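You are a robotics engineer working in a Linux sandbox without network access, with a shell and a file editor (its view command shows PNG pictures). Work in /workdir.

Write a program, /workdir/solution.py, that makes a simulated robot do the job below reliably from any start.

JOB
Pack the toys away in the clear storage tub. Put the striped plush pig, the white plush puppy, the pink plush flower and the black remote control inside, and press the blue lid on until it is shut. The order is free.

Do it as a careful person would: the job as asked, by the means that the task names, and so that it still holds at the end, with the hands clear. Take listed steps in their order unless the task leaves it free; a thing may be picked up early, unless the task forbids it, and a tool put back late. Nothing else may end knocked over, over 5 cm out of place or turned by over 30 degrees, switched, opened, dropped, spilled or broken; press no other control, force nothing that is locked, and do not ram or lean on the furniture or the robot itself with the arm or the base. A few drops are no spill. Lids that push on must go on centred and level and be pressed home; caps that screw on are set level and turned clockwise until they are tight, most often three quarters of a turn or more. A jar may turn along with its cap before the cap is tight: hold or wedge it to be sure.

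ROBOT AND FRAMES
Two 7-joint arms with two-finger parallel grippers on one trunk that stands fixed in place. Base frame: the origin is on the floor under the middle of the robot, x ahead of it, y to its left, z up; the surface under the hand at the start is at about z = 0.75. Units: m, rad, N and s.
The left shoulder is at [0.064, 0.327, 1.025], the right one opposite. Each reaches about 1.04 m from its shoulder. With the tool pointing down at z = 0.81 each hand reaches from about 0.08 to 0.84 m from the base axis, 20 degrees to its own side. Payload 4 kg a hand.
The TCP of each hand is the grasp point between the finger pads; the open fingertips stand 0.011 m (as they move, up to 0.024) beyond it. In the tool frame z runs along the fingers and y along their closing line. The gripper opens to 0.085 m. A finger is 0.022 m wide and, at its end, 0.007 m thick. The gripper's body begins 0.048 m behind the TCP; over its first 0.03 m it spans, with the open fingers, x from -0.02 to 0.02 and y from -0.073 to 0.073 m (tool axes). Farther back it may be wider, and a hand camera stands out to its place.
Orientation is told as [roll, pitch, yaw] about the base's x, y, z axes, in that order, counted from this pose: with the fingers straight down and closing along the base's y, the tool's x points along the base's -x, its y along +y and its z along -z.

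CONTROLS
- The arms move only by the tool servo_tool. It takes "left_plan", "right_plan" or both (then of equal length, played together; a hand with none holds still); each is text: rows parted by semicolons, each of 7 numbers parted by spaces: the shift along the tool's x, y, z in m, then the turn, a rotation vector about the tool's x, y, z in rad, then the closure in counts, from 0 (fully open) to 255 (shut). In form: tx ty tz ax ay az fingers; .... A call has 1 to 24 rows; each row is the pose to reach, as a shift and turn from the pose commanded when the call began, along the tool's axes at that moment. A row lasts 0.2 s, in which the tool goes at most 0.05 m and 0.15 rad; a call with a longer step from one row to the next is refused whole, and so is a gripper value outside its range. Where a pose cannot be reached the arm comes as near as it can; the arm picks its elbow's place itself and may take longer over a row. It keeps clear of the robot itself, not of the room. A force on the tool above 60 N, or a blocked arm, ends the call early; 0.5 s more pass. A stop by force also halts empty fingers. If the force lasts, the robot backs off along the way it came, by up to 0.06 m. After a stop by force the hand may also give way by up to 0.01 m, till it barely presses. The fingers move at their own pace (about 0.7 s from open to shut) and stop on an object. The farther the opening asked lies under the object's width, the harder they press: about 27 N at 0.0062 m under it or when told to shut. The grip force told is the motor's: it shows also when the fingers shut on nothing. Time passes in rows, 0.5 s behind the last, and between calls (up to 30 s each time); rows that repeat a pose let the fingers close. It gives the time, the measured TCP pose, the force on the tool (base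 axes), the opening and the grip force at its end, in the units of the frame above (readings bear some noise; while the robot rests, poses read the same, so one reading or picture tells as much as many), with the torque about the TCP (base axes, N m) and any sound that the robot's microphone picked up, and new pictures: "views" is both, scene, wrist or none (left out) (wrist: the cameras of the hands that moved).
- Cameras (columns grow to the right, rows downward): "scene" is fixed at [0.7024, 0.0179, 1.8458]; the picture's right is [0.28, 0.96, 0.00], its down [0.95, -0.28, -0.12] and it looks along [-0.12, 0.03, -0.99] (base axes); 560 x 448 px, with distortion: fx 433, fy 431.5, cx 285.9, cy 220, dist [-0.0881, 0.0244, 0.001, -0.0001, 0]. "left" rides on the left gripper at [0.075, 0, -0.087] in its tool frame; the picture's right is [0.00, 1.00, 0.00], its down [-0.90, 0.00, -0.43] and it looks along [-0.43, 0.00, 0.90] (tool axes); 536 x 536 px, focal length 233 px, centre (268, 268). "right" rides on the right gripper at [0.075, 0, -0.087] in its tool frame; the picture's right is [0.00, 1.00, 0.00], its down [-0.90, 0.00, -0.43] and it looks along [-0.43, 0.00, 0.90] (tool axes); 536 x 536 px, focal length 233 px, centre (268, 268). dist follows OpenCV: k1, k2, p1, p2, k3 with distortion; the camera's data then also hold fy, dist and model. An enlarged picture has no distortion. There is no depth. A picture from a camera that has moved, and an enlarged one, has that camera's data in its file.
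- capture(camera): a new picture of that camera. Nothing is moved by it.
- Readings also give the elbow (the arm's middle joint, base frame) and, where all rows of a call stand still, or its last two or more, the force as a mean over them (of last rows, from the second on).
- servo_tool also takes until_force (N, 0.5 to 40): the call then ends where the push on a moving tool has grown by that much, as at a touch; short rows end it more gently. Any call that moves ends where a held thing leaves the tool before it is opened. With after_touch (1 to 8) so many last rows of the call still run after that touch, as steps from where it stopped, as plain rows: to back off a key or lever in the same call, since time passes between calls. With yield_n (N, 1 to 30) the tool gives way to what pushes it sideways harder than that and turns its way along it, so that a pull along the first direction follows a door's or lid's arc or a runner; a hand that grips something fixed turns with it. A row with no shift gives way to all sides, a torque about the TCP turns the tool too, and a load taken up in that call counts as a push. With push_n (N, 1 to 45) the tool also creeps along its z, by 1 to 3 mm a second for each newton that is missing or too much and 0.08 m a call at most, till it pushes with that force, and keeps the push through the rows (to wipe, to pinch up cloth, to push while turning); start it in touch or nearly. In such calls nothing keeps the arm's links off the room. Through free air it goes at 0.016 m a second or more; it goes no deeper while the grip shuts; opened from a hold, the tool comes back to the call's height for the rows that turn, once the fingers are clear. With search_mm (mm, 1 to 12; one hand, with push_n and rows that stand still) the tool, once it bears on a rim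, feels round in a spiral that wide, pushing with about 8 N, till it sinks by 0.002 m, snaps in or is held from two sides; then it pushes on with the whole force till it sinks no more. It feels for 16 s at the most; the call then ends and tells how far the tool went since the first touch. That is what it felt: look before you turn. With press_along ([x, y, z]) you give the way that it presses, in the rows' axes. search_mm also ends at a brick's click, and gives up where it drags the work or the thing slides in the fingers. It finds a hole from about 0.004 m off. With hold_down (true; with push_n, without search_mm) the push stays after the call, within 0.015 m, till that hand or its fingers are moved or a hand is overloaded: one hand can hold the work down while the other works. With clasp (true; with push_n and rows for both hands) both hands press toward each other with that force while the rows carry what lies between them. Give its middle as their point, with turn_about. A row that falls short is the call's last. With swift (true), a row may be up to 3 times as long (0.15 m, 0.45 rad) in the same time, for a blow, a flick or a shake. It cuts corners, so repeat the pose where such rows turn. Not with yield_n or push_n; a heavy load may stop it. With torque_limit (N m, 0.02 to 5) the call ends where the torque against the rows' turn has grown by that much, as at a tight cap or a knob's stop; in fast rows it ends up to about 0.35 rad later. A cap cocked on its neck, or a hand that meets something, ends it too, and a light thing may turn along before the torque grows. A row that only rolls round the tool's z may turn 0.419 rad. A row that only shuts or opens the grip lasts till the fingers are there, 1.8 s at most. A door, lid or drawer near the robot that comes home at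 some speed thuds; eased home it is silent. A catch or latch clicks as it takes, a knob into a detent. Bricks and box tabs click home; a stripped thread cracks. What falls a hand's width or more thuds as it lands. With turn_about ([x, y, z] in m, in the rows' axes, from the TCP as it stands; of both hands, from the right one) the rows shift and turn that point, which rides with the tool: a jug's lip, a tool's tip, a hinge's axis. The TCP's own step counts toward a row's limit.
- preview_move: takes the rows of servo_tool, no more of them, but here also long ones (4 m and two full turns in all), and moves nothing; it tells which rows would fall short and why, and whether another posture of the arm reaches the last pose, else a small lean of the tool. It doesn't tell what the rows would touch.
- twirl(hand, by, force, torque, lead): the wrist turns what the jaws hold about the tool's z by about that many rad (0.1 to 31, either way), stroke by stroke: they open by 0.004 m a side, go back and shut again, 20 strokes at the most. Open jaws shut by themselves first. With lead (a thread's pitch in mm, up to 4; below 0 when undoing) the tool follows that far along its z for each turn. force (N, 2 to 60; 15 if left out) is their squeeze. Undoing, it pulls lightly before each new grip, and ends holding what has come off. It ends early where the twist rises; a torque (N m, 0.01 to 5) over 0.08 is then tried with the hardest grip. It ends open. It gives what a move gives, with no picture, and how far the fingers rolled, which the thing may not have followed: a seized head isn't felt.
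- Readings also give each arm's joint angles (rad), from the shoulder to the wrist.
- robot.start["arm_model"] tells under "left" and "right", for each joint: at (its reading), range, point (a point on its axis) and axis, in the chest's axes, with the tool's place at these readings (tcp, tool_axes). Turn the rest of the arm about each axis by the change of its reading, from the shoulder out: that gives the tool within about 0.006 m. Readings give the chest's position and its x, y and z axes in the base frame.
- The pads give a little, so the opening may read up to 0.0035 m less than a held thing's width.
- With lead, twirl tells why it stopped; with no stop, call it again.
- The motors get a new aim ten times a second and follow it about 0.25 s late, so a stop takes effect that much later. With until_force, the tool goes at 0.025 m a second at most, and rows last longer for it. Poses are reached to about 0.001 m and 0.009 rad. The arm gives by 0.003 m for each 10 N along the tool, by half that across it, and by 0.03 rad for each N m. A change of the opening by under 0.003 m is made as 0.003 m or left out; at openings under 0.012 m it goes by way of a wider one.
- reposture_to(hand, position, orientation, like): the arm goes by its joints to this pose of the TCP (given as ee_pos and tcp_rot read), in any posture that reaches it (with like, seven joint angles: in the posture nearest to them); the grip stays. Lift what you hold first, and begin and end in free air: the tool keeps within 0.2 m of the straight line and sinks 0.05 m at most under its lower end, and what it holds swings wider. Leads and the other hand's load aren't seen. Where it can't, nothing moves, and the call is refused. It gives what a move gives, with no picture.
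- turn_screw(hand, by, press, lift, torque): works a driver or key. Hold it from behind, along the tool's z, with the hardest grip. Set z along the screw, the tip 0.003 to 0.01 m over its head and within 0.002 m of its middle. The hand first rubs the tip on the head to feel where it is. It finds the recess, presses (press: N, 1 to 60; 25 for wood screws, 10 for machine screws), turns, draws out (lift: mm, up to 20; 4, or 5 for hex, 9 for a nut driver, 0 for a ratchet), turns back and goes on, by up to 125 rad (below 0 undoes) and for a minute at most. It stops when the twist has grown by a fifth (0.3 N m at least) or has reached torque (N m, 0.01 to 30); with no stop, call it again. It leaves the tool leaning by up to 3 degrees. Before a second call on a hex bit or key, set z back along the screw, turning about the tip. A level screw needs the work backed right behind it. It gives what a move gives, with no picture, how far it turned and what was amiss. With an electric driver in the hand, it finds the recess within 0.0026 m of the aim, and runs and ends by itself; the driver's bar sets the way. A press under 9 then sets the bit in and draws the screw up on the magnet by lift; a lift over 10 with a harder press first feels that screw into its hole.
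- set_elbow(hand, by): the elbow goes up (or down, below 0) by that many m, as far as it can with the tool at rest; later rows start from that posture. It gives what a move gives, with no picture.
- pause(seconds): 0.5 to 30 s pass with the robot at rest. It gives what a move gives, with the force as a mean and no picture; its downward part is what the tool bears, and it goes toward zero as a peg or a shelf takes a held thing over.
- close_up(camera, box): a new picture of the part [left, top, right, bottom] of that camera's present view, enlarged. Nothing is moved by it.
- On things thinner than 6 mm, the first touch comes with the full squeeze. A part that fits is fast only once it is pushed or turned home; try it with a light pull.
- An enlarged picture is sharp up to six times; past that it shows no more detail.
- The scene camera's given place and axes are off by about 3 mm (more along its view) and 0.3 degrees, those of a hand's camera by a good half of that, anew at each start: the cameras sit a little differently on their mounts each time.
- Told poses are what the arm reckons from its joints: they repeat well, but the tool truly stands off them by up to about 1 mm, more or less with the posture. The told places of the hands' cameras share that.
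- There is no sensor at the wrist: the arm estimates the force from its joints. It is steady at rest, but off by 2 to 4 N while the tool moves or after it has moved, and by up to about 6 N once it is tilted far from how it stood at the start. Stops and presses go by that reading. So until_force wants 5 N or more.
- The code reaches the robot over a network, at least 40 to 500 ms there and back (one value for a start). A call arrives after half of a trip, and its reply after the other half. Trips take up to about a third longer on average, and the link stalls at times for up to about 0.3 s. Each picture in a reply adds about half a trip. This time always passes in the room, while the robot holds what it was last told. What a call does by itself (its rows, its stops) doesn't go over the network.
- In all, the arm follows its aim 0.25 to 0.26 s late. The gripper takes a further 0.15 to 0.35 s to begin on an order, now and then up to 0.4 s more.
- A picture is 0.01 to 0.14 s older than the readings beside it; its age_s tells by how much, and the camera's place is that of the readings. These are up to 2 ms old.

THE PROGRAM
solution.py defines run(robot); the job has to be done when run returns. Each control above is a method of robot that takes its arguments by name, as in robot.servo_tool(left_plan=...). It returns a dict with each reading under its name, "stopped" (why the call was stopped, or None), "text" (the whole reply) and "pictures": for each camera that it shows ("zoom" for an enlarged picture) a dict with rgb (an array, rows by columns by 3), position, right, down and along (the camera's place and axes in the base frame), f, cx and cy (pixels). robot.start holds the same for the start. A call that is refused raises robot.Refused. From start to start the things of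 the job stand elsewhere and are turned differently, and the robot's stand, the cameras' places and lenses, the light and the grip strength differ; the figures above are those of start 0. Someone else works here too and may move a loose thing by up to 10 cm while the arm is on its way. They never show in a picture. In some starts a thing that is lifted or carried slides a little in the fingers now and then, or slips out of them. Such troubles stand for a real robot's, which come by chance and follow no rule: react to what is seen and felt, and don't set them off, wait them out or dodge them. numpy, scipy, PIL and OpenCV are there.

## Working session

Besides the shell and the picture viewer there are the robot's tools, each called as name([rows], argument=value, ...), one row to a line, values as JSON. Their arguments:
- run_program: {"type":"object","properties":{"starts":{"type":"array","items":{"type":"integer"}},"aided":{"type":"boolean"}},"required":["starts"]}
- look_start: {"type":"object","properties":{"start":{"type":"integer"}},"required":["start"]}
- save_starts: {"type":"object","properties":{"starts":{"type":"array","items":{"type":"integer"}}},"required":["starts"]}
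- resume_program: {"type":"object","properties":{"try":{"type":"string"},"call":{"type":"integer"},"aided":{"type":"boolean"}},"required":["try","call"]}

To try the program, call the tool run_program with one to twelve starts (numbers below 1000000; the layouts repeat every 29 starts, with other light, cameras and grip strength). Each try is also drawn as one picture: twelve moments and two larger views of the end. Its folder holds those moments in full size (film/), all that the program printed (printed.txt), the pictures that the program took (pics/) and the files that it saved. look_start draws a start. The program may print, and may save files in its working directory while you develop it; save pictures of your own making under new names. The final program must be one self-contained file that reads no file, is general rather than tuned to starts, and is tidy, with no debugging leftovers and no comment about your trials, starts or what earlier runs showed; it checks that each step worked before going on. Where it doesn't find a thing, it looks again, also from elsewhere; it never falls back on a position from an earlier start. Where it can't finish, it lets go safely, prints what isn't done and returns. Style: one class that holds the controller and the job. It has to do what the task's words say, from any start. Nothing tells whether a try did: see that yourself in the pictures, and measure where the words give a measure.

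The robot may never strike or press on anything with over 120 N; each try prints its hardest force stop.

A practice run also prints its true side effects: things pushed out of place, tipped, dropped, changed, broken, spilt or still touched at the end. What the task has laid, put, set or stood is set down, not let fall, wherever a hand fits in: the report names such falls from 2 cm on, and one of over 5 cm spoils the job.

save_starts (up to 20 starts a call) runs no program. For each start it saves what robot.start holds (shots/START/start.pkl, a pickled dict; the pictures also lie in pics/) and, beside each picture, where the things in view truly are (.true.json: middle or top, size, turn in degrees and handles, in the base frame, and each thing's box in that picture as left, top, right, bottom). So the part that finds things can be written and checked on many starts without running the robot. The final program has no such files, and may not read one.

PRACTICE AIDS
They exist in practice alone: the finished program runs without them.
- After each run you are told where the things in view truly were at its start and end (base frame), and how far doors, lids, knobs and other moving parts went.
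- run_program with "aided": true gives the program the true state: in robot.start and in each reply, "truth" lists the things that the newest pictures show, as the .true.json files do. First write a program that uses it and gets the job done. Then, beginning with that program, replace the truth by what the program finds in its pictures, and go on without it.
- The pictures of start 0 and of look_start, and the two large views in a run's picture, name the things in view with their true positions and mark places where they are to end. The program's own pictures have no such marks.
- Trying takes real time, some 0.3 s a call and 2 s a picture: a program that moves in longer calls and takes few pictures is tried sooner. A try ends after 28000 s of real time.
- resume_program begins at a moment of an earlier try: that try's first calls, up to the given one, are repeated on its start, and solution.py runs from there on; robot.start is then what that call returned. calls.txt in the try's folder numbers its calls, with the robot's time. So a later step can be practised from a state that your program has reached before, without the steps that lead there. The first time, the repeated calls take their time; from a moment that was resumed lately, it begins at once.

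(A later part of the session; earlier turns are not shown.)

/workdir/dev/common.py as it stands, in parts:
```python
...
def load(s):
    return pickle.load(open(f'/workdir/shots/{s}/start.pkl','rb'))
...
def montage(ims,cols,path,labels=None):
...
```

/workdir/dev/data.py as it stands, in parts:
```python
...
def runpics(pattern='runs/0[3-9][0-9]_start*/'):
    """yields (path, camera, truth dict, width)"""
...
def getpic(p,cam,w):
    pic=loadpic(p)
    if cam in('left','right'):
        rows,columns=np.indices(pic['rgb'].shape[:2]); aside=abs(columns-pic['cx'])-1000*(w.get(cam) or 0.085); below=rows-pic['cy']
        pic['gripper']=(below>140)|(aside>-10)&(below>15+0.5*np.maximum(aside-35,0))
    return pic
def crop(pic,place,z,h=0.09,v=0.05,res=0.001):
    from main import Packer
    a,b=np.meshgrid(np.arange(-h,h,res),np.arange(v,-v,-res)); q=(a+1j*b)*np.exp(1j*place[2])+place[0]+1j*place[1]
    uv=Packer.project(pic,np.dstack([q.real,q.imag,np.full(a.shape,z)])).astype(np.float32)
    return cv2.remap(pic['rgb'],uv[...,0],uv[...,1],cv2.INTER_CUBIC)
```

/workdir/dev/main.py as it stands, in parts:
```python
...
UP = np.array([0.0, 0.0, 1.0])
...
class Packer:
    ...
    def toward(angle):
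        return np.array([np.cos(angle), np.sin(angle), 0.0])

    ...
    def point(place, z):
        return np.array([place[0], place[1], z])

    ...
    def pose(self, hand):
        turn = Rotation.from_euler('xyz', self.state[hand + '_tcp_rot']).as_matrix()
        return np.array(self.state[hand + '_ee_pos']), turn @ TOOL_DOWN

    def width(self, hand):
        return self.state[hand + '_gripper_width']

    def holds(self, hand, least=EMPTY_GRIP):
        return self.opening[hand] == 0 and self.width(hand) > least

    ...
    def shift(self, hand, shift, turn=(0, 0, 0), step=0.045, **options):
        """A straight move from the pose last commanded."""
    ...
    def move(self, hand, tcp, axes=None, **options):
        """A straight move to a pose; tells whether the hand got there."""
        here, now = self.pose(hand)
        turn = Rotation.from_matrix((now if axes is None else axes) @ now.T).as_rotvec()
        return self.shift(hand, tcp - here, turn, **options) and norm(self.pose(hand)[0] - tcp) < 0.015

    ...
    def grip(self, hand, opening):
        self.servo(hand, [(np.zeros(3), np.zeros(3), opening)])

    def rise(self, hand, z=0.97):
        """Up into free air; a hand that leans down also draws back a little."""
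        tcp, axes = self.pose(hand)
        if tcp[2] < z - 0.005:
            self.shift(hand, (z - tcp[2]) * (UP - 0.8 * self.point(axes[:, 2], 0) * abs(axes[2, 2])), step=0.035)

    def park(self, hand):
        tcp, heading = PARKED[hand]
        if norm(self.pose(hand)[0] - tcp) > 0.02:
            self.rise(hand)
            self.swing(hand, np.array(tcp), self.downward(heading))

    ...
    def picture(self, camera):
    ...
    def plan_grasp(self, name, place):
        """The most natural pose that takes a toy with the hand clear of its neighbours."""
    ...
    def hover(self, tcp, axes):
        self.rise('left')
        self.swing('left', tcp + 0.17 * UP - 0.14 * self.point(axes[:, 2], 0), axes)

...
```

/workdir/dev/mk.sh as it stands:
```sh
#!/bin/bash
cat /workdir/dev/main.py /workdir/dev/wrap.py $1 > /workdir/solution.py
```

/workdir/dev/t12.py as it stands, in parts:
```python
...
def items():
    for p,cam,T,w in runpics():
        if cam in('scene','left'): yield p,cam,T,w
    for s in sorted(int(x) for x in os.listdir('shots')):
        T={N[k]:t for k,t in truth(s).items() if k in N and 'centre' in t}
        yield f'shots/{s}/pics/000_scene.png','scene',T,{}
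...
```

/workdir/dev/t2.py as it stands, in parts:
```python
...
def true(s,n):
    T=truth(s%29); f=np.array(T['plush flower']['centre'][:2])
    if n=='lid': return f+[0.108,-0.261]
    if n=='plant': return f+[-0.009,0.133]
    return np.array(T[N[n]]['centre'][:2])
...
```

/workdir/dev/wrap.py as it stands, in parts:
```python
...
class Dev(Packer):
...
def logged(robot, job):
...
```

```bash
cd /workdir; sed -n 14,60p runs/057_start66/log.txt | grep -v "cand \(tub\|lid\|plant\|puppy\|flower\|pig\)\|trace lid" | cut -c1-230; echo; sed -n 14,75p runs/057_start60/log.txt | grep -v "cand \(tub\|lid\|plant\|puppy\|flower\|pig\)\|trace lid" | cut -c1-230
```

```text
== approach ['remote']
[4] 21s servo l [0.2001, 0.6993, 1.1005] w 0.0851 F [-0.6, 0.4, 1.4]  
    plan [0.4751 0.164  0.7724] head 0.70 lean 0.25 roll 0.00 gap 0.114
[5] 27s repos l [0.4486, 0.1418, 0.9425] w 0.0851 F [-2.0, 0.4, 0.5] [0.7 0.4 0.1 1.8 0.3 0.9 -1.5] e1.42 
[6] capture {'camera': 'left'} 
    cand remote 0.34[0.471 0.164 0.698] 0.10[0.439 0.148 3.665] err mm [ 1.8 -2.4] 6.0 deg
    plan [0.4708 0.1636 0.7724] head 0.70 lean 0.25 roll 0.00 gap 0.118
== pick ['remote', True]
[7] 29s servo l [0.4603, 0.1548, 0.8252] w 0.0653 F [-1.8, -0.2, 0.4]  
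[8] capture {'camera': 'left'} 
    cand remote 0.38[0.471 0.167 0.524] 0.29[0.476 0.167 0.524] err mm [2.4 1.1] -4.0 deg
[9] 33s servo l [0.471, 0.1638, 0.773] w 0.0653 F [-0.1, -1.3, 0.4]  
[10] 36s servo l [0.4708, 0.1631, 0.7785] w 0.0307 F [-0.2, -1.1, 0.0]  
[11] 38s servo l [0.4396, 0.1375, 0.9903] w 0.0 F [-2.0, -0.7, 1.6]  ['heard: click', 'stopped in row 7 (left hand): the held thing left the tool; the commanded pose is now the measured one']
    ~ remote [0.469, 0.166, 0.761] -> [0.319, 0.084, 0.777] yaw 67.0 tilt 55 top None
== stow ['remote', np.float64(0.7785)]
== approach ['remote']
[12] 40s servo l [0.4396, 0.1374, 0.9904] w 0.0851 F [-2.2, -0.8, 1.4]  ['heard: thud, thud, thud']
    ~ remote [0.319, 0.084, 0.777] -> [0.763, 0.522, 0.011] yaw -33.0 tilt 0 top None
== survey []
[13] 46s repos l [0.1999, 0.6997, 1.1003] w 0.0851 F [0.1, 0.0, 0.3] [-1.2 0.2 0.0 1.5 -0.0 1.5 0.0] e1.44 
[14] capture {'camera': 'scene'} 
    trace tub 0.65 [0.7023 0.3675 0.4523] err mm [ 4.3 -3.5] -0.1 deg
    cand remote 0.15[0.971 0.526 4.189] 0.09[0.273 0.541 4.712] err mm [208.5   3.7] -87.0 deg
    cand fallen remote 0.25[0.27  0.301 1.571] 0.23[0.231 0.478 0.   ] 
    cand remote 0.15[0.971 0.526 4.189] 0.09[0.273 0.541 4.712] err mm [208.5   3.7] -87.0 deg
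    cand fallen remote 0.25[0.27  0.301 1.571] 0.23[0.231 0.478 0.   ] 
[15] 54s repos l [0.4499, 0.2999, 1.12] w 0.0851 F [-0.4, 1.9, -0.3] [0.0 -0.1 -0.0 1.8 -0.0 1.0 0.0] e1.44 
[16] capture {'camera': 'left'} 
    cand remote 0.17[0.96  0.55  3.491] 0.14[0.957 0.46  0.698] err mm [197.5  28.2] -127.0 deg
    cand fallen remote 0.23[0.273 0.211 1.571] 0.21[0.84  0.04  1.466] 
[17] 59s repos l [0.1998, 0.7001, 1.1002] w 0.0851 F [-0.4, -0.4, 0.4] [-1.2 0.2 0.1 1.5 -0.0 1.5 0.0] e1.44 
[18] 63s repos r [0.4503, -0.2495, 1.1198] w 0.0851 F [-2.1, 0.4, -3.3] [0.2 -0.1 -0.0 1.8 -0.0 1.0 0.0] e1.44 
[19] capture {'camera': 'right'} 
    cand remote 0.15[0.801 0.004 5.934] 0.08[ 0.468 -0.167  2.967] err mm [  38. -518.] 13.0 deg
    cand fallen remote 0.21[0.837 0.037 1.571] 0.18[0.762 0.019 2.094] 
[20] 69s repos r [0.2002, -0.6496, 1.1] w 0.0851 F [0.3, 0.8, 0.3] [-1.1 0.1 0.0 1.6 -0.0 1.5 -0.0] e1.44 
[21] 74s repos l [0.5498, -0.0008, 1.12] w 0.0851 F [-1.8, 2.3, 0.1] [0.6 0.3 -0.0 1.3 0.0 1.0 0.0] e1.42 

    cand remote 0.51[0.403 0.37  0.   ] 0.30[0.398 0.373 0.   ] err mm [7. 5.] 2.0 deg
== approach ['remote']
[4] 21s servo l [0.2, 0.7, 1.1] w 0.0852 F [0.1, -2.3, -1.3]  
    plan [0.403  0.37   0.7724] head 0.00 lean 0.25 roll 0.00 gap 0.037
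[5] 24s repos l [0.3685, 0.37, 0.9425] w 0.0852 F [-0.3, -0.3, 1.2] [-0.5 -0.0 -0.3 2.3 -0.1 0.6 0.2] e1.45 
[6] capture {'camera': 'left'} 
    cand remote 0.45[0.398 0.366 0.   ] 0.27[0.402 0.366 0.   ] err mm [1.5 1. ] 2.0 deg
    trace tub 0.70 [0.6042 0.302  0.2823] err mm [-7.8  5. ] 13.2 deg
    plan [0.3975 0.366  0.7717] head 0.00 lean 0.15 roll 0.00 gap 0.014
== pick ['remote', True]
[7] 27s servo l [0.3891, 0.3653, 0.8259] w 0.0652 F [-0.9, -1.7, 1.3]  
[8] capture {'camera': 'left'} 
    cand remote 0.47[0.4   0.366 0.   ] 0.25[0.404 0.366 0.   ] err mm [4. 1.] 2.0 deg
[9] 31s servo l [0.3969, 0.367, 0.7717] w 0.0652 F [-2.2, -1.7, -0.7]  
[10] 34s servo l [0.3977, 0.3667, 0.7781] w 0.0308 F [0.3, -1.0, -1.3]  
[11] 36s servo l [0.3718, 0.3663, 0.9895] w 0.0308 F [-1.1, -2.3, -0.7]  
    ~ remote [0.396, 0.365, 0.761] -> [0.37, 0.366, 0.973] yaw -1.0 tilt 0 top None
== stow ['remote', np.float64(0.7781)]
== find ['left', 'tub']
[12] 38s repos l [0.4471, 0.3113, 0.9897] w 0.0308 F [-0.7, 0.7, -1.6] [-0.4 -0.0 -0.4 2.2 -0.0 0.5 0.0] e1.45 
    ~ remote [0.37, 0.366, 0.973] -> [0.45, 0.311, 0.973] yaw -5.0 tilt 17 top None
[13] capture {'camera': 'left'} 
    trace tub 0.82 [0.612  0.2967 0.0562] err mm [ 0.  -0.3] 0.2 deg
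[14] 42s servo l [0.6082, 0.2662, 0.9608] w 0.0304 F [0.0, -1.3, -0.5]  
    ~ remote [0.45, 0.311, 0.973] -> [0.602, 0.262, 0.943] yaw 3.0 tilt 12 top None
[15] 44s servo l [0.6151, 0.2592, 0.8997] w 0.0304 F [-0.3, -0.5, 0.9]  
    ~ remote [0.602, 0.262, 0.943] -> [0.609, 0.255, 0.882] yaw 3.0 tilt 12 top None
[16] capture {'camera': 'left'} 
    lowtrc tub 0.69 [0.6114 0.2968 0.0817] err mm [-0.6 -0.2] 1.7 deg
[17] 50s servo l [0.6144, 0.259, 0.7826] w 0.0 F [-0.7, -2.4, -0.4]  ['stopped in row 24 (left hand): the held thing left the tool; the commanded pose is now the measured one']
    ~ remote [0.609, 0.255, 0.882] -> [0.515, 0.255, 0.764] yaw -4.0 tilt 0 top None
    ~ tub [0.612, 0.297, 0.802] -> [0.543, 0.276, 0.802] yaw 82.0 tilt 0 top None
== approach ['remote']
[18] 52s servo l [0.614, 0.2592, 0.7825] w 0.0852 F [-0.3, -2.3, -0.7]  
    ~ remote [0.515, 0.255, 0.764] -> [0.52, 0.25, 0.764] yaw -8.0 tilt 0 top None
    ~ tub [0.543, 0.276, 0.802] -> [0.55, 0.27, 0.802] yaw 79.0 tilt 0 top None
== survey []
[19] 55s servo l [0.5907, 0.2861, 0.9704] w 0.0852 F [0.7, -1.6, 0.5]  
[20] 58s repos l [0.2003, 0.7002, 1.0999] w 0.0852 F [0.4, -2.0, -0.5] [-1.2 0.2 0.0 1.5 -0.0 1.5 0.0] e1.44 
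[21] capture {'camera': 'scene'} 
    trace tub 0.87 [0.5559 0.2771 1.3777] err mm [5.9 7.1] -0.1 deg
    trace tub 0.36 [ 0.7291  0.5385 -0.0328] err mm [179.1 268.5] 9.1 deg
    cand remote 0.34[0.528 0.259 6.109] 0.12[0.504 0.262 6.109] err mm [8.5 8.9] -2.0 deg
    cand fallen remote 0.32[1.038 0.298 1.571] 0.32[1.038 0.283 1.571] 
    change [0.54  0.178] 0.15
    cand remote 0.34[0.528 0.259 6.109] 0.12[0.504 0.262 6.109] err mm [8.5 8.9] -2.0 deg
    cand fallen remote 0.32[1.038 0.298 1.571] 0.32[1.038 0.283 1.571] 
    change [0.54  0.178] 0.15
== approach ['flower']
[22] 63s servo l [0.2005, 0.7002, 1.0999] w 0.0852 F [0.7, -2.1, -0.5]  
    plan [ 0.6607 -0.0481  0.7664] head -0.63 lean 0.25 roll 0.00 gap 0.018
[23] 68s repos l [0.6327, -0.0283, 0.9358] w 0.0852 F [0.8, -2.0, 0.5] [0.5 0.8 -0.0 1.1 -0.0 1.0 0.1] e1.32 
```

```bash
cd /workdir; cat > dev/t24.py <<'EOF'
import glob,re,sys,numpy as np
rows=[]
for f in sorted(glob.glob('/workdir/runs/0[4-9][0-9]_start*/log.txt')):
    if len(sys.argv)>1 and f.split('/')[-2][:3] not in sys.argv[1:]: continue
    L=open(f).read().split('\n')
    for i,l in enumerate(L):
        if not l.startswith("== pick ['remote'"): continue
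        seq=[];lost=None
        for j in range(i+1,len(L)):
            if L[j].startswith(('== approach','== release','DROP')): break
            m=re.match(r'\[\d+\] (\d+)s \w+ l \[(.*?)\] w ([\d.]+)',L[j])
            if m:
                tcp=np.array(eval(m[2])); w=float(m[3])
                if w>0.04 and not seq: continue
                r=re.match(r'    ~ remote \[(.*?)\] -> \[(.*?)\] yaw (\S+) tilt (\S+)',L[j+1])
                if r:
                    c=np.array(eval(r[2])); y=np.radians(float(r[3])); d=tcp-c
                    if w<0.005: lost='LOST at z%.2f along %.0f across %.0f'%(tcp[2],1e3*(d[0]*np.cos(y)+d[1]*np.sin(y)),1e3*(-d[0]*np.sin(y)+d[1]*np.cos(y))); break
                    seq.append('%.0f/%.1f/t%s'%(1e3*(d[0]*np.cos(y)+d[1]*np.sin(y)),1e3*w,r[4]))
                elif not seq and w>0.02: seq.append('w%.1f'%(1e3*w))
        if seq: rows.append((f.split('/')[-2],' '.join(seq),lost or ''))
for r in rows:
    ws=[float(x) for x in re.findall(r'(?:/|w)(\d\d\.\d)',r[1])]
    if r[2] or max(ws)-min(ws)>0.15 or len(sys.argv)>1: print(*r)
print(len(rows))
A=[]
for r in rows:
    m=re.search(r'(-?\d+)/([\d.]+)/t0',r[1])
    if m: A.append((int(m[1]),float(m[2])))
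print(sorted(A))
EOF
python3 dev/t24.py
```

```text
040_start12 w30.9 2/30.9/t0 2/30.3/t11 6/30.3/t12 5/30.3/t12 6/30.3/t11 
040_start13 w31.2 1/31.2/t0 4/31.2/t11 1/31.2/t11 1/31.2/t12 1/31.2/t12 1/42.0/t0 
040_start3 w31.7 -1/31.7/t0 5/31.4/t15 2/31.4/t12 1/31.4/t12 1/31.4/t11 
040_start5 w31.2 1/31.2/t0 -6/31.2/t29 0/31.2/t12 -0/31.2/t12 1/31.2/t11 1/42.0/t0 
040_start7 w31.2 2/31.2/t0 5/31.2/t12 2/31.2/t11 2/31.2/t11 LOST at z0.83 along 2 across -7
040_start8 w30.8 1/30.8/t0 -3/30.8/t12 1/30.8/t12 0/30.8/t12 1/30.8/t11 1/41.7/t0 
041_start14 w31.7 6/31.2/t3 LOST at z0.98 along 12 across 1
041_start16 0/31.0/t0 1/31.0/t0 -1/31.0/t6 1/31.0/t12 0/31.0/t12 1/31.0/t12 1/42.5/t0 
041_start17 w31.6 1/31.2/t3 LOST at z0.99 along 1 across -2
041_start17 w31.6 0/31.6/t0 5/31.6/t11 0/31.6/t12 1/31.2/t11 1/31.2/t12 
041_start29 w30.7 2/30.7/t0 -2/30.7/t12 2/30.7/t12 1/30.7/t12 1/30.7/t12 1/42.4/t0 
041_start5 w31.2 3/31.2/t0 -4/31.2/t28 2/31.2/t12 3/31.2/t12 3/30.9/t12 3/42.0/t0 
048_start30 w30.8 4/30.8/t0 LOST at z0.98 along 10 across 1
048_start30 w30.8 1/30.8/t0 2/30.4/t11 5/30.4/t11 6/30.4/t11 5/30.4/t11 
048_start38 w31.4 LOST at z0.92 along 72 across -25
048_start38 w31.4 0/31.4/t0 4/31.4/t11 LOST at z0.96 along -12 across -2
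057_start60 w30.8 2/30.8/t0 -3/30.8/t17 6/30.4/t12 6/30.4/t12 LOST at z0.78 along 99 across 11
057_start64 w31.3 -0/31.3/t0 -6/31.3/t23 2/31.0/t12 1/31.0/t11 2/31.0/t11 
057_start66 w30.7 LOST at z0.99 along 96 across -90
057_start67 w31.3 LOST at z0.92 along 53 across 1
057_start68 w31.2 1/31.2/t0 -3/31.2/t11 -0/30.8/t12 0/30.8/t12 1/30.8/t12 
057_start70 w30.7 0/30.7/t0 LOST at z0.99 along -2 across 1
057_start70 4/30.7/t0 LOST at z0.89 along 8 across 35
57
[(-4, 31.6), (-2, 31.7), (-1, 31.3), (-1, 31.7), (-1, 31.7), (-1, 31.7), (0, 30.7), (0, 30.7), (0, 30.8), (0, 31.0), (0, 31.2), (0, 31.2), (0, 31.2), (0, 31.3), (0, 31.4), (0, 31.5), (0, 31.6), (0, 31.6), (0, 31.7), (1, 30.8), (1, 30.8), (1, 31.0), (1, 31.0), (1, 31.1), (1, 31.2), (1, 31.2), (1, 31.2), (1, 31.3), (1, 31.3), (2, 30.7), (2, 30.7), (2, 30.7), (2, 30.8), (2, 30.8), (2, 30.8), (2, 30.9), (2, 30.9), (2, 31.2), (2, 31.2), (2, 31.2), (2, 31.2), (3, 31.2), (3, 31.2), (4, 30.7), (4, 30.8), (4, 31.3), (5, 30.8)]
```

```bash
cd /workdir; cat > dev/r4.py <<'EOF'
def run(robot):
    out=[]
    def job(spy):
        d = Dev(spy); d.park('right'); d.state = spy.pause(seconds=0.5); d.picture('scene')
        t = spy.T['_remote']; place = np.array([*t['centre'][:2], np.radians(t['yaw'])])
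        tcp, axes = d.plan_grasp('remote', place); d.hover(tcp, axes); d.opening['left'] = 0.05
        d.move('left', tcp + 0.006 * UP, axes)
        for a in np.arange(-0.014, 0.062, 0.004):
            d.move('left', tcp + 0.006 * UP + a * d.toward(place[2]), axes); d.grip('left', 0)
            r = spy.capture(camera='left'); t = spy.T['_remote']
            out.append('%.1f:%.1f' % (1e3 * (d.pose('left')[0] - t['centre']) @ d.toward(np.radians(t['yaw'])), 1e3 * d.width('left')))
            d.grip('left', 0.05)
        out.append('F %s' % d.state['left_finger_force'])
    logged(robot, job); print(' '.join(out))
EOF
dev/mk.sh /workdir/dev/r4.py; python3 - <<'EOF'
import json
for t in json.load(open('/workdir/shots/0/pics/000_scene.true.json'))['things']:
    if t['name'] in('remote control','drive stick','light button'): print(t)
EOF
```

```text
{'name': 'remote control', 'centre': [0.563, 0.327, 0.761], 'size': [0.12, 0.032, 0.023], 'yaw': -70.0, 'tilt': 0, 'foot_top_z': [0.75, 0.773], 'box': [367, 172, 410, 206]}
{'name': 'drive stick', 'centre': [0.582, 0.287, 0.787], 'moves': 'turns', 'axis': [0.94, 0.34, 0.0], 'pivot': [0.582, 0.287, 0.771], 'now': -0.0, 'shut_open': [0.0, 25.0], 'box': [375, 196, 381, 201]}
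{'name': 'light button', 'centre': [0.533, 0.354, 0.764], 'moves': 'slides', 'axis': [0.94, 0.34, 0.0], 'now': -0.0, 'shut_open': [0.0, 0.003]}
```

run_program(starts=[5], aided=true)

```text
start 5: the program ran to its end; ended at 87 s after 81 calls; force stops 0; side effects: none; picture: runs/058_start5/film.png
truly, at the start (base frame, m): remote control middle [0.269, 0.191, 0.761], turned -3.0 degrees; storage tub top [0.539, 0.351, 0.753], turned -150.0 degrees; striped plush pig middle [0.4, -0.104, 0.776]; storage tub middle [0.539, 0.351, 0.802], turned -150.0 degrees; plush puppy middle [0.74, 0.081, 0.768]; plush flower middle [0.592, -0.049, 0.768]; drive stick middle [0.313, 0.193, 0.787], turned to -0.0 degrees (shut 0.0, open 25.0); light button middle [0.232, 0.174, 0.764], slid to -0.0 (shut 0.0, open 0.003); artificial plant middle [0.583, 0.084, 0.781], turned -129.0 degrees
truly, at the end (base frame, m): remote control middle [0.269, 0.191, 0.761], turned -3.0 degrees; storage tub top [0.539, 0.351, 0.753], turned -150.0 degrees; striped plush pig middle [0.4, -0.104, 0.776]; storage tub middle [0.539, 0.351, 0.802], turned -150.0 degrees; plush puppy middle [0.74, 0.081, 0.768]; plush flower middle [0.592, -0.049, 0.768]; drive stick middle [0.313, 0.193, 0.787], turned to 0.0 degrees (shut 0.0, open 25.0); light button middle [0.232, 0.174, 0.764], slid to -0.0 (shut 0.0, open 0.003); artificial plant middle [0.583, 0.084, 0.781], turned -129.0 degrees
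truly, parts that move: drive stick turns from 0 (shut) to 25 (open) degrees: -0 at the start, -0.1 to 0.1 on the way, 0 at the end; light button slides from 0 (shut) to 3 (open) mm: -0 at the start, -0 to -0 on the way, -0 at the end
picks 0 surveys 0 stowlooks 0 drags 0 pushes 0 presses 0 takes 0 stick 0 refused 0 lost 0 short 0 | 
-13.0:32.1 -9.7:31.5 -6.1:31.5 -2.1:31.2 0.8:31.2 5.1:30.9 9.1:30.3 13.1:30.3 16.6:30.0 21.3:30.0 24.5:29.7 30.2:29.7 34.6:29.1 37.5:29.1 42.4:28.8 45.5:28.8 50.8:28.5 53.8:27.9 57.7:27.9 F 0.2
```

```bash
cd /workdir; cat > dev/t25.py <<'EOF'
from data import *
from main import *
ims=[]
for p,cam,T,w in runpics('runs/057_start*/'):
    if 'remote' not in T or cam!='left' or not p.endswith('011_left.png'): continue
    t=T['remote']; c=np.array(t['centre']); pic=getpic(p,cam,w)
    im=crop(pic,(c[0],c[1],np.radians(t['yaw'])),0.766,0.07,0.03,0.0002)
    im=(255*(im/255.)**0.6).astype(np.uint8)
    for x in range(-60,61,10): cv2.line(im,(350+5*x,0),(350+5*x,25 if x else 50),(255,255,0),1)
    ims.append(im)
montage(ims[:8],2,'/tmp/a.png')
EOF
python3 dev/t25.py
```

```text
(no output)
```

View /tmp/a.png

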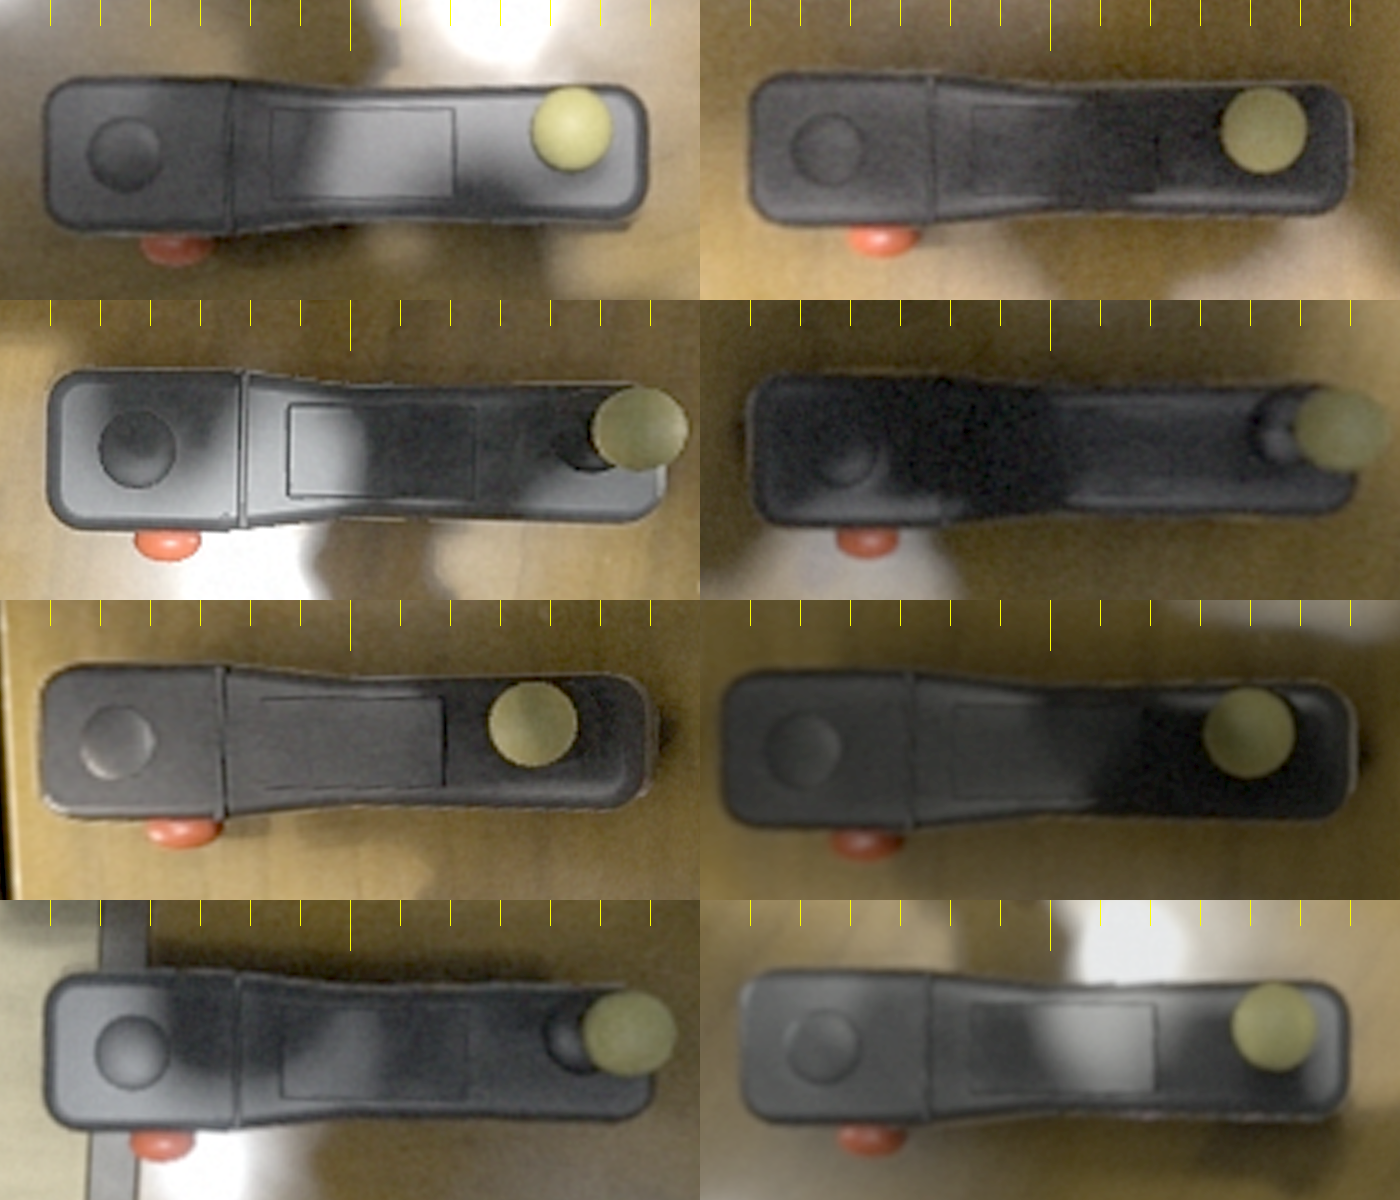

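```bash
cd /workdir; cat > dev/r4.py <<'EOF'
def run(robot):
    out=[]
    def job(spy):
        d = Dev(spy); d.park('right'); d.state = spy.pause(seconds=0.5)
        def rel():
            t = spy.T['_remote']; y = np.radians(t['yaw']); v = d.pose('left')[0] - t['centre']
            return '%.0f,%.0f,%.0f/t%s/w%.1f' % (1e3 * v @ d.toward(y), 1e3 * v @ d.toward(y + np.pi / 2), 1e3 * v[2], t['tilt'], 1e3 * d.width('left'))
        for n in range(4):
            d.grip('left', 0.085); d.rise('left'); d.picture('scene'); d.picture('left')
            t = spy.T['_remote']; place = np.array([*t['centre'][:2], np.radians(t['yaw'])])
            if t['centre'][2] < 0.7 or t['tilt'] > 5: break
            tcp, axes = d.plan_grasp('remote', place); lean = np.arcsin(axes[2, 0]); h = d.point(axes[:, 0], 0); h /= norm(h)
            tcp = tcp + (-0.0357 + 0.0205 / np.cos(lean)) * d.toward(place[2]) - 0.0145 * np.tan(lean) * h
            d.hover(tcp, axes); d.opening['left'] = 0.065; d.picture('left')
            d.move('left', tcp + 0.006 * UP, axes, step=0.02); d.grip('left', 0); s = [rel()]
            d.shift('left', 0.12 * UP, step=0.035)
            way = d.point([0.43, 0.15] - tcp[:2], 0) * 0.3
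            for k in range(9):
                r = rel()
                if r.split('/')[1:] != s[-1].split('/')[1:] or k == 0: s.append(r)
                if not d.holds('left'): spy.pause(seconds=1); s.append('LOST%d ' % k + rel()); break
                d.shift('left', (0.05 * d.toward(k * np.pi / 2) + (way if k == 0 else 0)), step=0.012)
            if d.holds('left'): d.shift('left', -0.12 * UP, step=0.01); d.grip('left', 0.065)
            out.append(' '.join(s))
    logged(robot, job); print('\n'.join(out))
EOF
dev/mk.sh /workdir/dev/r4.py
```

```text
(no output)
```

run_program(starts=[60,66,67,70,30,14,17,7], aided=true)

```text
start 60: the program ran to its end; ended at 164 s after 82 calls; force stops 0; side effects: tub was pushed out of place; picture: runs/059_start60/film.png
truly, at the start (base frame, m): remote control middle [0.396, 0.365, 0.761], turned -2.0 degrees; storage tub top [0.612, 0.297, 0.753], turned 93.0 degrees; striped plush pig middle [0.45, -0.104, 0.776]; storage tub middle [0.612, 0.297, 0.802], turned 93.0 degrees; plush puppy middle [0.79, 0.081, 0.768]; plush flower middle [0.642, -0.049, 0.768]; drive stick middle [0.44, 0.367, 0.787], turned to -0.0 degrees (shut 0.0, open 25.0); artificial plant middle [0.633, 0.084, 0.781], turned -129.0 degrees
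truly, at the end (base frame, m): remote control middle [0.566, 0.201, 0.761], turned 0.0 degrees; storage tub top [0.684, 0.316, 0.753], turned 103.0 degrees; striped plush pig middle [0.45, -0.104, 0.776]; storage tub middle [0.684, 0.316, 0.802], turned 103.0 degrees; plush puppy middle [0.79, 0.081, 0.768]; plush flower middle [0.642, -0.049, 0.768]; light button middle [0.53, 0.182, 0.764], slid to -0.0 (shut 0.0, open 0.003); drive stick middle [0.61, 0.205, 0.787], turned to 0.2 degrees (shut 0.0, open 25.0); artificial plant middle [0.633, 0.084, 0.781], turned -129.0 degrees
truly, parts that move: drive stick turns from 0 (shut) to 25 (open) degrees: -0 at the start, -0.4 to 0.3 on the way, 0.2 at the end; light button slides from 0 (shut) to 3 (open) mm: -0 at the start, -0 to -0 on the way, -0 at the end; front wheels turns from 0 (shut) to 360 (open) degrees: 6 at the start, 6 to 6 on the way, 6 at the end
picks 0 surveys 0 stowlooks 0 drags 0 pushes 0 presses 0 takes 0 stick 0 refused 0 lost 0 short 0 | 
-17,0,16/t0/w32.0 -17,-0,16/t0/w32.0 -16,-0,17/t1/w32.0 -14,-0,18/t4/w31.6 -14,-0,19/t5/w31.6 -14,1,19/t4/w31.6
-18,0,17/t0/w32.0 -18,0,17/t0/w32.0
-18,-1,17/t0/w32.0 -18,0,17/t0/w32.0
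-19,-0,18/t0/w32.0 -19,-1,18/t0/w32.0

start 66: the program ran to its end; ended at 151 s after 81 calls; force stops 0; side effects: none; picture: runs/059_start66/film.png
truly, at the start (base frame, m): remote control middle [0.469, 0.166, 0.761], turned 34.0 degrees; storage tub top [0.698, 0.371, 0.753], turned -154.0 degrees; striped plush pig middle [0.5, -0.154, 0.776]; storage tub middle [0.698, 0.371, 0.802], turned -154.0 degrees; plush puppy middle [0.84, 0.031, 0.768]; plush flower middle [0.692, -0.099, 0.768]; drive stick middle [0.503, 0.194, 0.787], turned to -0.0 degrees (shut 0.0, open 25.0); light button middle [0.449, 0.13, 0.764], slid to -0.0 (shut 0.0, open 0.003); artificial plant middle [0.683, 0.034, 0.781], turned -129.0 degrees
truly, at the end (base frame, m): remote control middle [0.578, 0.162, 0.761], turned 34.0 degrees; storage tub top [0.698, 0.371, 0.753], turned -154.0 degrees; striped plush pig middle [0.5, -0.154, 0.776]; storage tub middle [0.698, 0.371, 0.802], turned -154.0 degrees; plush puppy middle [0.84, 0.031, 0.768]; plush flower middle [0.692, -0.099, 0.768]; light button middle [0.559, 0.127, 0.764], slid to -0.0 (shut 0.0, open 0.003); drive stick middle [0.612, 0.19, 0.787], turned to 0.0 degrees (shut 0.0, open 25.0); artificial plant middle [0.683, 0.034, 0.781], turned -129.0 degrees
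truly, parts that move: drive stick turns from 0 (shut) to 25 (open) degrees: -0 at the start, -0 to -0 on the way, 0 at the end; light button slides from 0 (shut) to 3 (open) mm: -0 at the start, -0 to -0 on the way, -0 at the end
picks 0 surveys 0 stowlooks 0 drags 0 pushes 0 presses 0 takes 0 stick 0 refused 0 lost 0 short 0 | 
-18,0,17/t0/w31.7 -18,-0,17/t0/w31.7
-18,-1,17/t0/w31.7 -18,-0,17/t0/w31.7
-18,-0,16/t0/w31.7 -18,-0,17/t0/w31.7
-19,-0,16/t0/w32.0 -20,-0,17/t0/w32.0

start 67: the program ran to its end; ended at 138 s after 81 calls; force stops 0; side effects: none; picture: runs/059_start67/film.png
truly, at the start (base frame, m): remote control middle [0.324, 0.026, 0.761], turned 112.0 degrees; storage tub top [0.756, 0.496, 0.753], turned 5.0 degrees; striped plush pig middle [0.5, -0.054, 0.776]; storage tub middle [0.756, 0.496, 0.802], turned 5.0 degrees; plush puppy middle [0.84, 0.131, 0.768]; plush flower middle [0.692, 0.001, 0.768]; light button middle [0.355, -0.001, 0.764], slid to -0.0 (shut 0.0, open 0.003); drive stick middle [0.304, 0.065, 0.787], turned to -0.0 degrees (shut 0.0, open 25.0); artificial plant middle [0.683, 0.134, 0.781], turned -129.0 degrees
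truly, at the end (base frame, m): remote control middle [0.532, 0.127, 0.761], turned 109.0 degrees; storage tub top [0.756, 0.496, 0.753], turned 5.0 degrees; striped plush pig middle [0.5, -0.054, 0.776]; storage tub middle [0.756, 0.496, 0.802], turned 5.0 degrees; plush puppy middle [0.84, 0.131, 0.768]; plush flower middle [0.692, 0.001, 0.768]; light button middle [0.561, 0.099, 0.764], slid to -0.0 (shut 0.0, open 0.003); drive stick middle [0.514, 0.167, 0.787], turned to -0.0 degrees (shut 0.0, open 25.0); artificial plant middle [0.683, 0.134, 0.781], turned -129.0 degrees
truly, parts that move: light button slides from 0 (shut) to 3 (open) mm: -0 at the start, -0 to -0 on the way, -0 at the end; drive stick turns from 0 (shut) to 25 (open) degrees: -0 at the start, -0 to 0.1 on the way, -0 at the end
picks 0 surveys 0 stowlooks 0 drags 0 pushes 0 presses 0 takes 0 stick 0 refused 0 lost 1 short 0 | 
-11,0,17/t0/w32.0 -11,1,17/t0/w32.0
-12,-0,18/t0/w32.0 -11,1,18/t0/w32.0
-10,-1,17/t0/w32.0 -10,-0,17/t0/w32.0
-11,0,16/t0/w32.0 -11,-0,16/t0/w32.0

start 70: the program ran to its end; ended at 72 s after 53 calls; force stops 0; side effects: none; picture: runs/059_start70/film.png
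truly, at the start (base frame, m): remote control middle [0.458, 0.076, 0.761], turned -112.0 degrees; storage tub top [0.636, 0.429, 0.753], turned -164.0 degrees; striped plush pig middle [0.5, -0.054, 0.776]; storage tub middle [0.636, 0.429, 0.802], turned -164.0 degrees; plush puppy middle [0.84, 0.131, 0.768]; plush flower middle [0.692, 0.001, 0.768]; drive stick middle [0.445, 0.034, 0.787], turned to -0.0 degrees (shut 0.0, open 25.0)
truly, at the end (base frame, m): remote control middle [0.532, 0.162, 0.761], turned -107.0 degrees; storage tub top [0.636, 0.429, 0.753], turned -164.0 degrees; striped plush pig middle [0.5, -0.054, 0.776]; storage tub middle [0.636, 0.429, 0.802], turned -164.0 degrees; plush puppy middle [0.84, 0.131, 0.768]; plush flower middle [0.692, 0.001, 0.768]; drive stick middle [0.523, 0.119, 0.787], turned to -0.0 degrees (shut 0.0, open 25.0); light button middle [0.525, 0.202, 0.764], slid to -0.0 (shut 0.0, open 0.003); artificial plant middle [0.683, 0.134, 0.781], turned -129.0 degrees
truly, parts that move: drive stick turns from 0 (shut) to 25 (open) degrees: -0 at the start, -0.2 to 0.2 on the way, -0 at the end; light button slides from 0 (shut) to 3 (open) mm: -0 at the start, -0 to -0 on the way, -0 at the end
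picks 0 surveys 0 stowlooks 0 drags 0 pushes 0 presses 0 takes 0 stick 0 refused 0 lost 4 short 0 | 
-19,0,18/t0/w31.9 57,-24,138/t0/w0.0 LOST0 57,-24,139/t0/w0.0
-17,-0,18/t0/w31.6 -17,-10,117/t0/w0.0 LOST0 -17,-10,117/t0/w0.0
-18,0,17/t0/w31.6 -18,0,17/t0/w31.6 -21,18,136/t0/w20.8 -69,3,137/t0/w0.0 LOST6 -69,3,137/t0/w0.0
-18,-0,17/t0/w31.6 -18,1,18/t0/w31.6 -32,-2,138/t0/w0.0 LOST6 -32,-2,138/t0/w0.0

start 30: the program ran to its end; ended at 144 s after 81 calls; force stops 0; side effects: none; picture: runs/059_start30/film.png
truly, at the start (base frame, m): remote control middle [0.48, 0.247, 0.761], turned 73.0 degrees; storage tub top [0.728, 0.341, 0.753], turned 175.0 degrees; striped plush pig middle [0.45, -0.104, 0.776]; storage tub middle [0.728, 0.341, 0.802], turned 175.0 degrees; plush puppy middle [0.79, 0.081, 0.768]; plush flower middle [0.642, -0.049, 0.768]; drive stick middle [0.489, 0.29, 0.787], turned to -0.0 degrees (shut 0.0, open 25.0); artificial plant middle [0.633, 0.084, 0.781], turned -129.0 degrees
truly, at the end (base frame, m): remote control middle [0.573, 0.185, 0.761], turned 72.0 degrees; storage tub top [0.728, 0.341, 0.753], turned 175.0 degrees; striped plush pig middle [0.45, -0.104, 0.776]; storage tub middle [0.728, 0.341, 0.802], turned 175.0 degrees; plush puppy middle [0.79, 0.081, 0.768]; plush flower middle [0.642, -0.049, 0.768]; light button middle [0.579, 0.145, 0.764], slid to -0.0 (shut 0.0, open 0.003); drive stick middle [0.582, 0.228, 0.787], turned to 0.1 degrees (shut 0.0, open 25.0); artificial plant middle [0.633, 0.084, 0.781], turned -129.0 degrees
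truly, parts that move: drive stick turns from 0 (shut) to 25 (open) degrees: -0 at the start, -0 to 0.1 on the way, 0.1 at the end; light button slides from 0 (shut) to 3 (open) mm: -0 at the start, -0 to -0 on the way, -0 at the end; front wheels turns from 0 (shut) to 360 (open) degrees: 6 at the start, 6 to 6 on the way, 6 at the end
picks 0 surveys 0 stowlooks 0 drags 0 pushes 0 presses 0 takes 0 stick 0 refused 0 lost 0 short 0 | 
-19,-0,16/t0/w31.8 -18,-0,17/t0/w31.8 -18,1,16/t1/w31.8 -18,-0,16/t0/w31.8 -18,-0,18/t4/w31.5
-18,-0,18/t0/w31.5 -18,-1,17/t0/w31.5
-19,-0,17/t0/w31.8 -19,-0,17/t0/w31.8
-18,-0,16/t0/w31.5 -18,-0,17/t0/w31.5

start 14: the program ran to its end; ended at 129 s after 71 calls; force stops 0; side effects: none; picture: runs/059_start14/film.png
truly, at the start (base frame, m): remote control middle [0.414, 0.236, 0.761], turned 113.0 degrees; storage tub top [0.681, 0.457, 0.753], turned -4.0 degrees; striped plush pig middle [0.5, -0.104, 0.776]; storage tub middle [0.681, 0.457, 0.802], turned -4.0 degrees; plush puppy middle [0.84, 0.081, 0.768]; plush flower middle [0.692, -0.049, 0.768]; drive stick middle [0.393, 0.275, 0.787], turned to -0.0 degrees (shut 0.0, open 25.0)
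truly, at the end (base frame, m): remote control middle [0.553, 0.206, 0.761], turned 140.0 degrees; storage tub top [0.681, 0.457, 0.753], turned -4.0 degrees; striped plush pig middle [0.5, -0.104, 0.776]; storage tub middle [0.681, 0.457, 0.802], turned -4.0 degrees; plush puppy middle [0.84, 0.081, 0.768]; plush flower middle [0.692, -0.049, 0.768]; light button middle [0.593, 0.197, 0.764], slid to -0.0 (shut 0.0, open 0.003); drive stick middle [0.517, 0.232, 0.787], turned to 0.0 degrees (shut 0.0, open 25.0); artificial plant middle [0.683, 0.084, 0.781], turned -129.0 degrees
truly, parts that move: drive stick turns from 0 (shut) to 25 (open) degrees: -0 at the start, -0.2 to 0.1 on the way, 0 at the end; light button slides from 0 (shut) to 3 (open) mm: -0 at the start, -0 to -0 on the way, -0 at the end
picks 0 surveys 0 stowlooks 0 drags 0 pushes 0 presses 0 takes 0 stick 0 refused 0 lost 0 short 0 | 
4,93,17/t0/w0.0 4,92,138/t0/w0.0 LOST0 4,92,138/t0/w0.0
-12,1,17/t0/w32.0 -12,1,17/t0/w32.0
-12,0,17/t0/w32.0 -11,1,17/t0/w32.0
-11,0,18/t0/w32.0 -11,1,17/t0/w32.0

start 17: the program ran to its end; ended at 134 s after 69 calls; force stops 0; side effects: none; picture: runs/059_start17/film.png
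truly, at the start (base frame, m): remote control middle [0.322, -0.014, 0.761], turned 114.0 degrees; storage tub top [0.685, 0.509, 0.753], turned 148.0 degrees; striped plush pig middle [0.45, -0.104, 0.776]; storage tub middle [0.685, 0.509, 0.802], turned 148.0 degrees; plush puppy middle [0.79, 0.081, 0.768]; plush flower middle [0.642, -0.049, 0.768]; drive stick middle [0.3, 0.024, 0.787], turned to -0.0 degrees (shut 0.0, open 25.0); light button middle [0.354, -0.039, 0.764], slid to -0.0 (shut 0.0, open 0.003); artificial plant middle [0.633, 0.084, 0.781], turned -129.0 degrees
truly, at the end (base frame, m): remote control middle [0.48, 0.171, 0.761], turned 113.0 degrees; storage tub top [0.685, 0.509, 0.753], turned 148.0 degrees; striped plush pig middle [0.45, -0.104, 0.776]; storage tub middle [0.685, 0.509, 0.802], turned 148.0 degrees; plush puppy middle [0.79, 0.081, 0.768]; plush flower middle [0.642, -0.049, 0.768]; drive stick middle [0.459, 0.21, 0.787], turned to 0.0 degrees (shut 0.0, open 25.0); light button middle [0.511, 0.145, 0.764], slid to -0.0 (shut 0.0, open 0.003); artificial plant middle [0.633, 0.084, 0.781], turned -129.0 degrees
truly, parts that move: drive stick turns from 0 (shut) to 25 (open) degrees: -0 at the start, -0 to 0.3 on the way, 0 at the end; light button slides from 0 (shut) to 3 (open) mm: -0 at the start, -0 to -0 on the way, -0 at the end
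picks 0 surveys 0 stowlooks 0 drags 0 pushes 0 presses 0 takes 0 stick 0 refused 0 lost 2 short 0 | 
-11,0,17/t0/w32.0 -11,0,18/t0/w32.0 -11,0,19/t2/w32.0
-11,1,18/t0/w32.0 -11,0,17/t0/w32.0
-10,1,17/t0/w32.0 -11,1,17/t0/w32.0 -18,-16,138/t0/w0.0 LOST5 -18,-16,138/t0/w0.0
-10,0,17/t0/w32.0 -10,1,17/t0/w32.0 -5,18,136/t0/w0.0 LOST3 -5,18,137/t0/w0.0

start 7: the program ran to its end; ended at 111 s after 55 calls; force stops 0; side effects: none; picture: runs/059_start7/film.png
truly, at the start (base frame, m): remote control middle [0.336, 0.385, 0.761], turned -87.0 degrees; storage tub top [0.589, 0.372, 0.753], turned 28.0 degrees; striped plush pig middle [0.4, -0.104, 0.776]; storage tub middle [0.589, 0.372, 0.802], turned 28.0 degrees; plush puppy middle [0.74, 0.081, 0.768]; plush flower middle [0.592, -0.049, 0.768]; artificial plant middle [0.583, 0.084, 0.781], turned -129.0 degrees; drive stick middle [0.342, 0.341, 0.787], turned to -0.0 degrees (shut 0.0, open 25.0)
truly, at the end (base frame, m): remote control middle [0.42, 0.347, 0.761], turned -82.0 degrees; storage tub top [0.607, 0.37, 0.753], turned 26.0 degrees; striped plush pig middle [0.4, -0.104, 0.776]; storage tub middle [0.607, 0.37, 0.802], turned 26.0 degrees; plush puppy middle [0.74, 0.081, 0.768]; plush flower middle [0.592, -0.049, 0.768]; drive stick middle [0.43, 0.304, 0.787], turned to -0.2 degrees (shut 0.0, open 25.0); light button middle [0.397, 0.38, 0.764], slid to -0.0 (shut 0.0, open 0.003); artificial plant middle [0.583, 0.084, 0.781], turned -129.0 degrees
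truly, parts that move: drive stick turns from 0 (shut) to 25 (open) degrees: -0 at the start, -0.3 to 0.3 on the way, -0.2 at the end; light button slides from 0 (shut) to 3 (open) mm: -0 at the start, -0 to -0 on the way, -0 at the end; front wheels turns from 0 (shut) to 360 (open) degrees: 6 at the start, 6 to 6 on the way, 6 at the end; rear wheels turns from 0 (shut) to 360 (open) degrees: 0 at the start, 0 to 0 on the way, 0 at the end
picks 0 surveys 0 stowlooks 0 drags 0 pushes 0 presses 0 takes 0 stick 0 refused 0 lost 3 short 0 | 
-11,-0,17/t0/w31.9 124,13,137/t0/w0.0 LOST0 124,13,138/t0/w0.0
-10,0,17/t0/w31.9 -10,0,17/t0/w31.9 -10,0,19/t5/w31.9 -10,0,20/t8/w31.9
-11,-0,16/t0/w31.9 -11,0,17/t0/w31.9 7,0,136/t0/w0.0 LOST4 7,0,137/t0/w0.0
-19,0,17/t0/w31.9 -22,-2,125/t0/w0.0 LOST0 -22,-2,125/t0/w0.0
```

```bash
cd /workdir; cat > dev/r4.py <<'EOF'
def run(robot):
    out={}
    def job(spy):
        d = Dev(spy); d.park('right'); d.state = spy.pause(seconds=0.5); d.picture('scene')
        home = np.array(spy.T['_pig']['centre'][:2]) + [0.0, 0.22]
        def rel():
            t = spy.T['_remote']; y = np.radians(t['yaw']); v = d.pose('left')[0] - t['centre']
            return np.array([1e3 * v @ d.toward(y), 1e3 * v @ d.toward(y + np.pi / 2), t['tilt']])
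        held = lambda: d.state['left_finger_force'] > 3 and d.width('left') > 0.01
        for n in range(33):
            seam, limited = VAR[n % len(VAR)]
            d.grip('left', 0.065); d.rise('left', 0.9); d.state = spy.pause(seconds=0.5)
            t = spy.T['_remote']; place = np.array([*t['centre'][:2], np.radians(t['yaw'])])
            if t['centre'][2] < 0.7 or t['tilt'] > 5: break
            tcp, axes = d.plan_grasp('remote', place); lean = np.arcsin(axes[2, 0]); h = d.point(axes[:, 0], 0); h /= norm(h)
            if seam: tcp = tcp + (-0.0357 + 0.0205 / np.cos(lean)) * d.toward(place[2]) - 0.0145 * np.tan(lean) * h
            if n == 0: d.hover(tcp, axes); d.picture('left')
            d.move('left', tcp + 0.1 * UP, axes)
            d.move('left', tcp + 0.006 * UP, axes); d.grip('left', 0)
            if not held(): continue
            if limited: d.grip('left', d.width('left') - 0.002); d.state = spy.pause(seconds=0.5)
            r0 = rel(); s = 'F%.0f ' % d.state['left_finger_force'] if n < 5 else ''
            if not held(): s += 'NOTHELD'
            d.shift('left', 0.12 * UP, step=0.035)
            way = d.point(home - tcp[:2], 0)
            for k in range(9):
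                if not held(): d.state = spy.pause(seconds=1); s += 'L%d:%.0f,%.0f' % (k, *(rel() - r0)[:2]); break
                d.shift('left', 0.03 * d.toward(k * np.pi / 2) + (way if k == 0 else 0), step=0.008 if k else 0.03)
            if held(): s += 'ok%.0f/t%.0f' % tuple((rel() - r0)[[0, 2]]); d.shift('left', -0.12 * UP, step=0.02)
            out.setdefault(('seam' if seam else 'mid') + (' limited' if limited else ' shut'), []).append(s)
    logged(robot, job)
    for k, v in out.items(): print(k, ' '.join(v))
VAR = [(0, 0), (0, 1), (1, 1), (1, 0)]
EOF
dev/mk.sh /workdir/dev/r4.py
```

```text
(no output)
```

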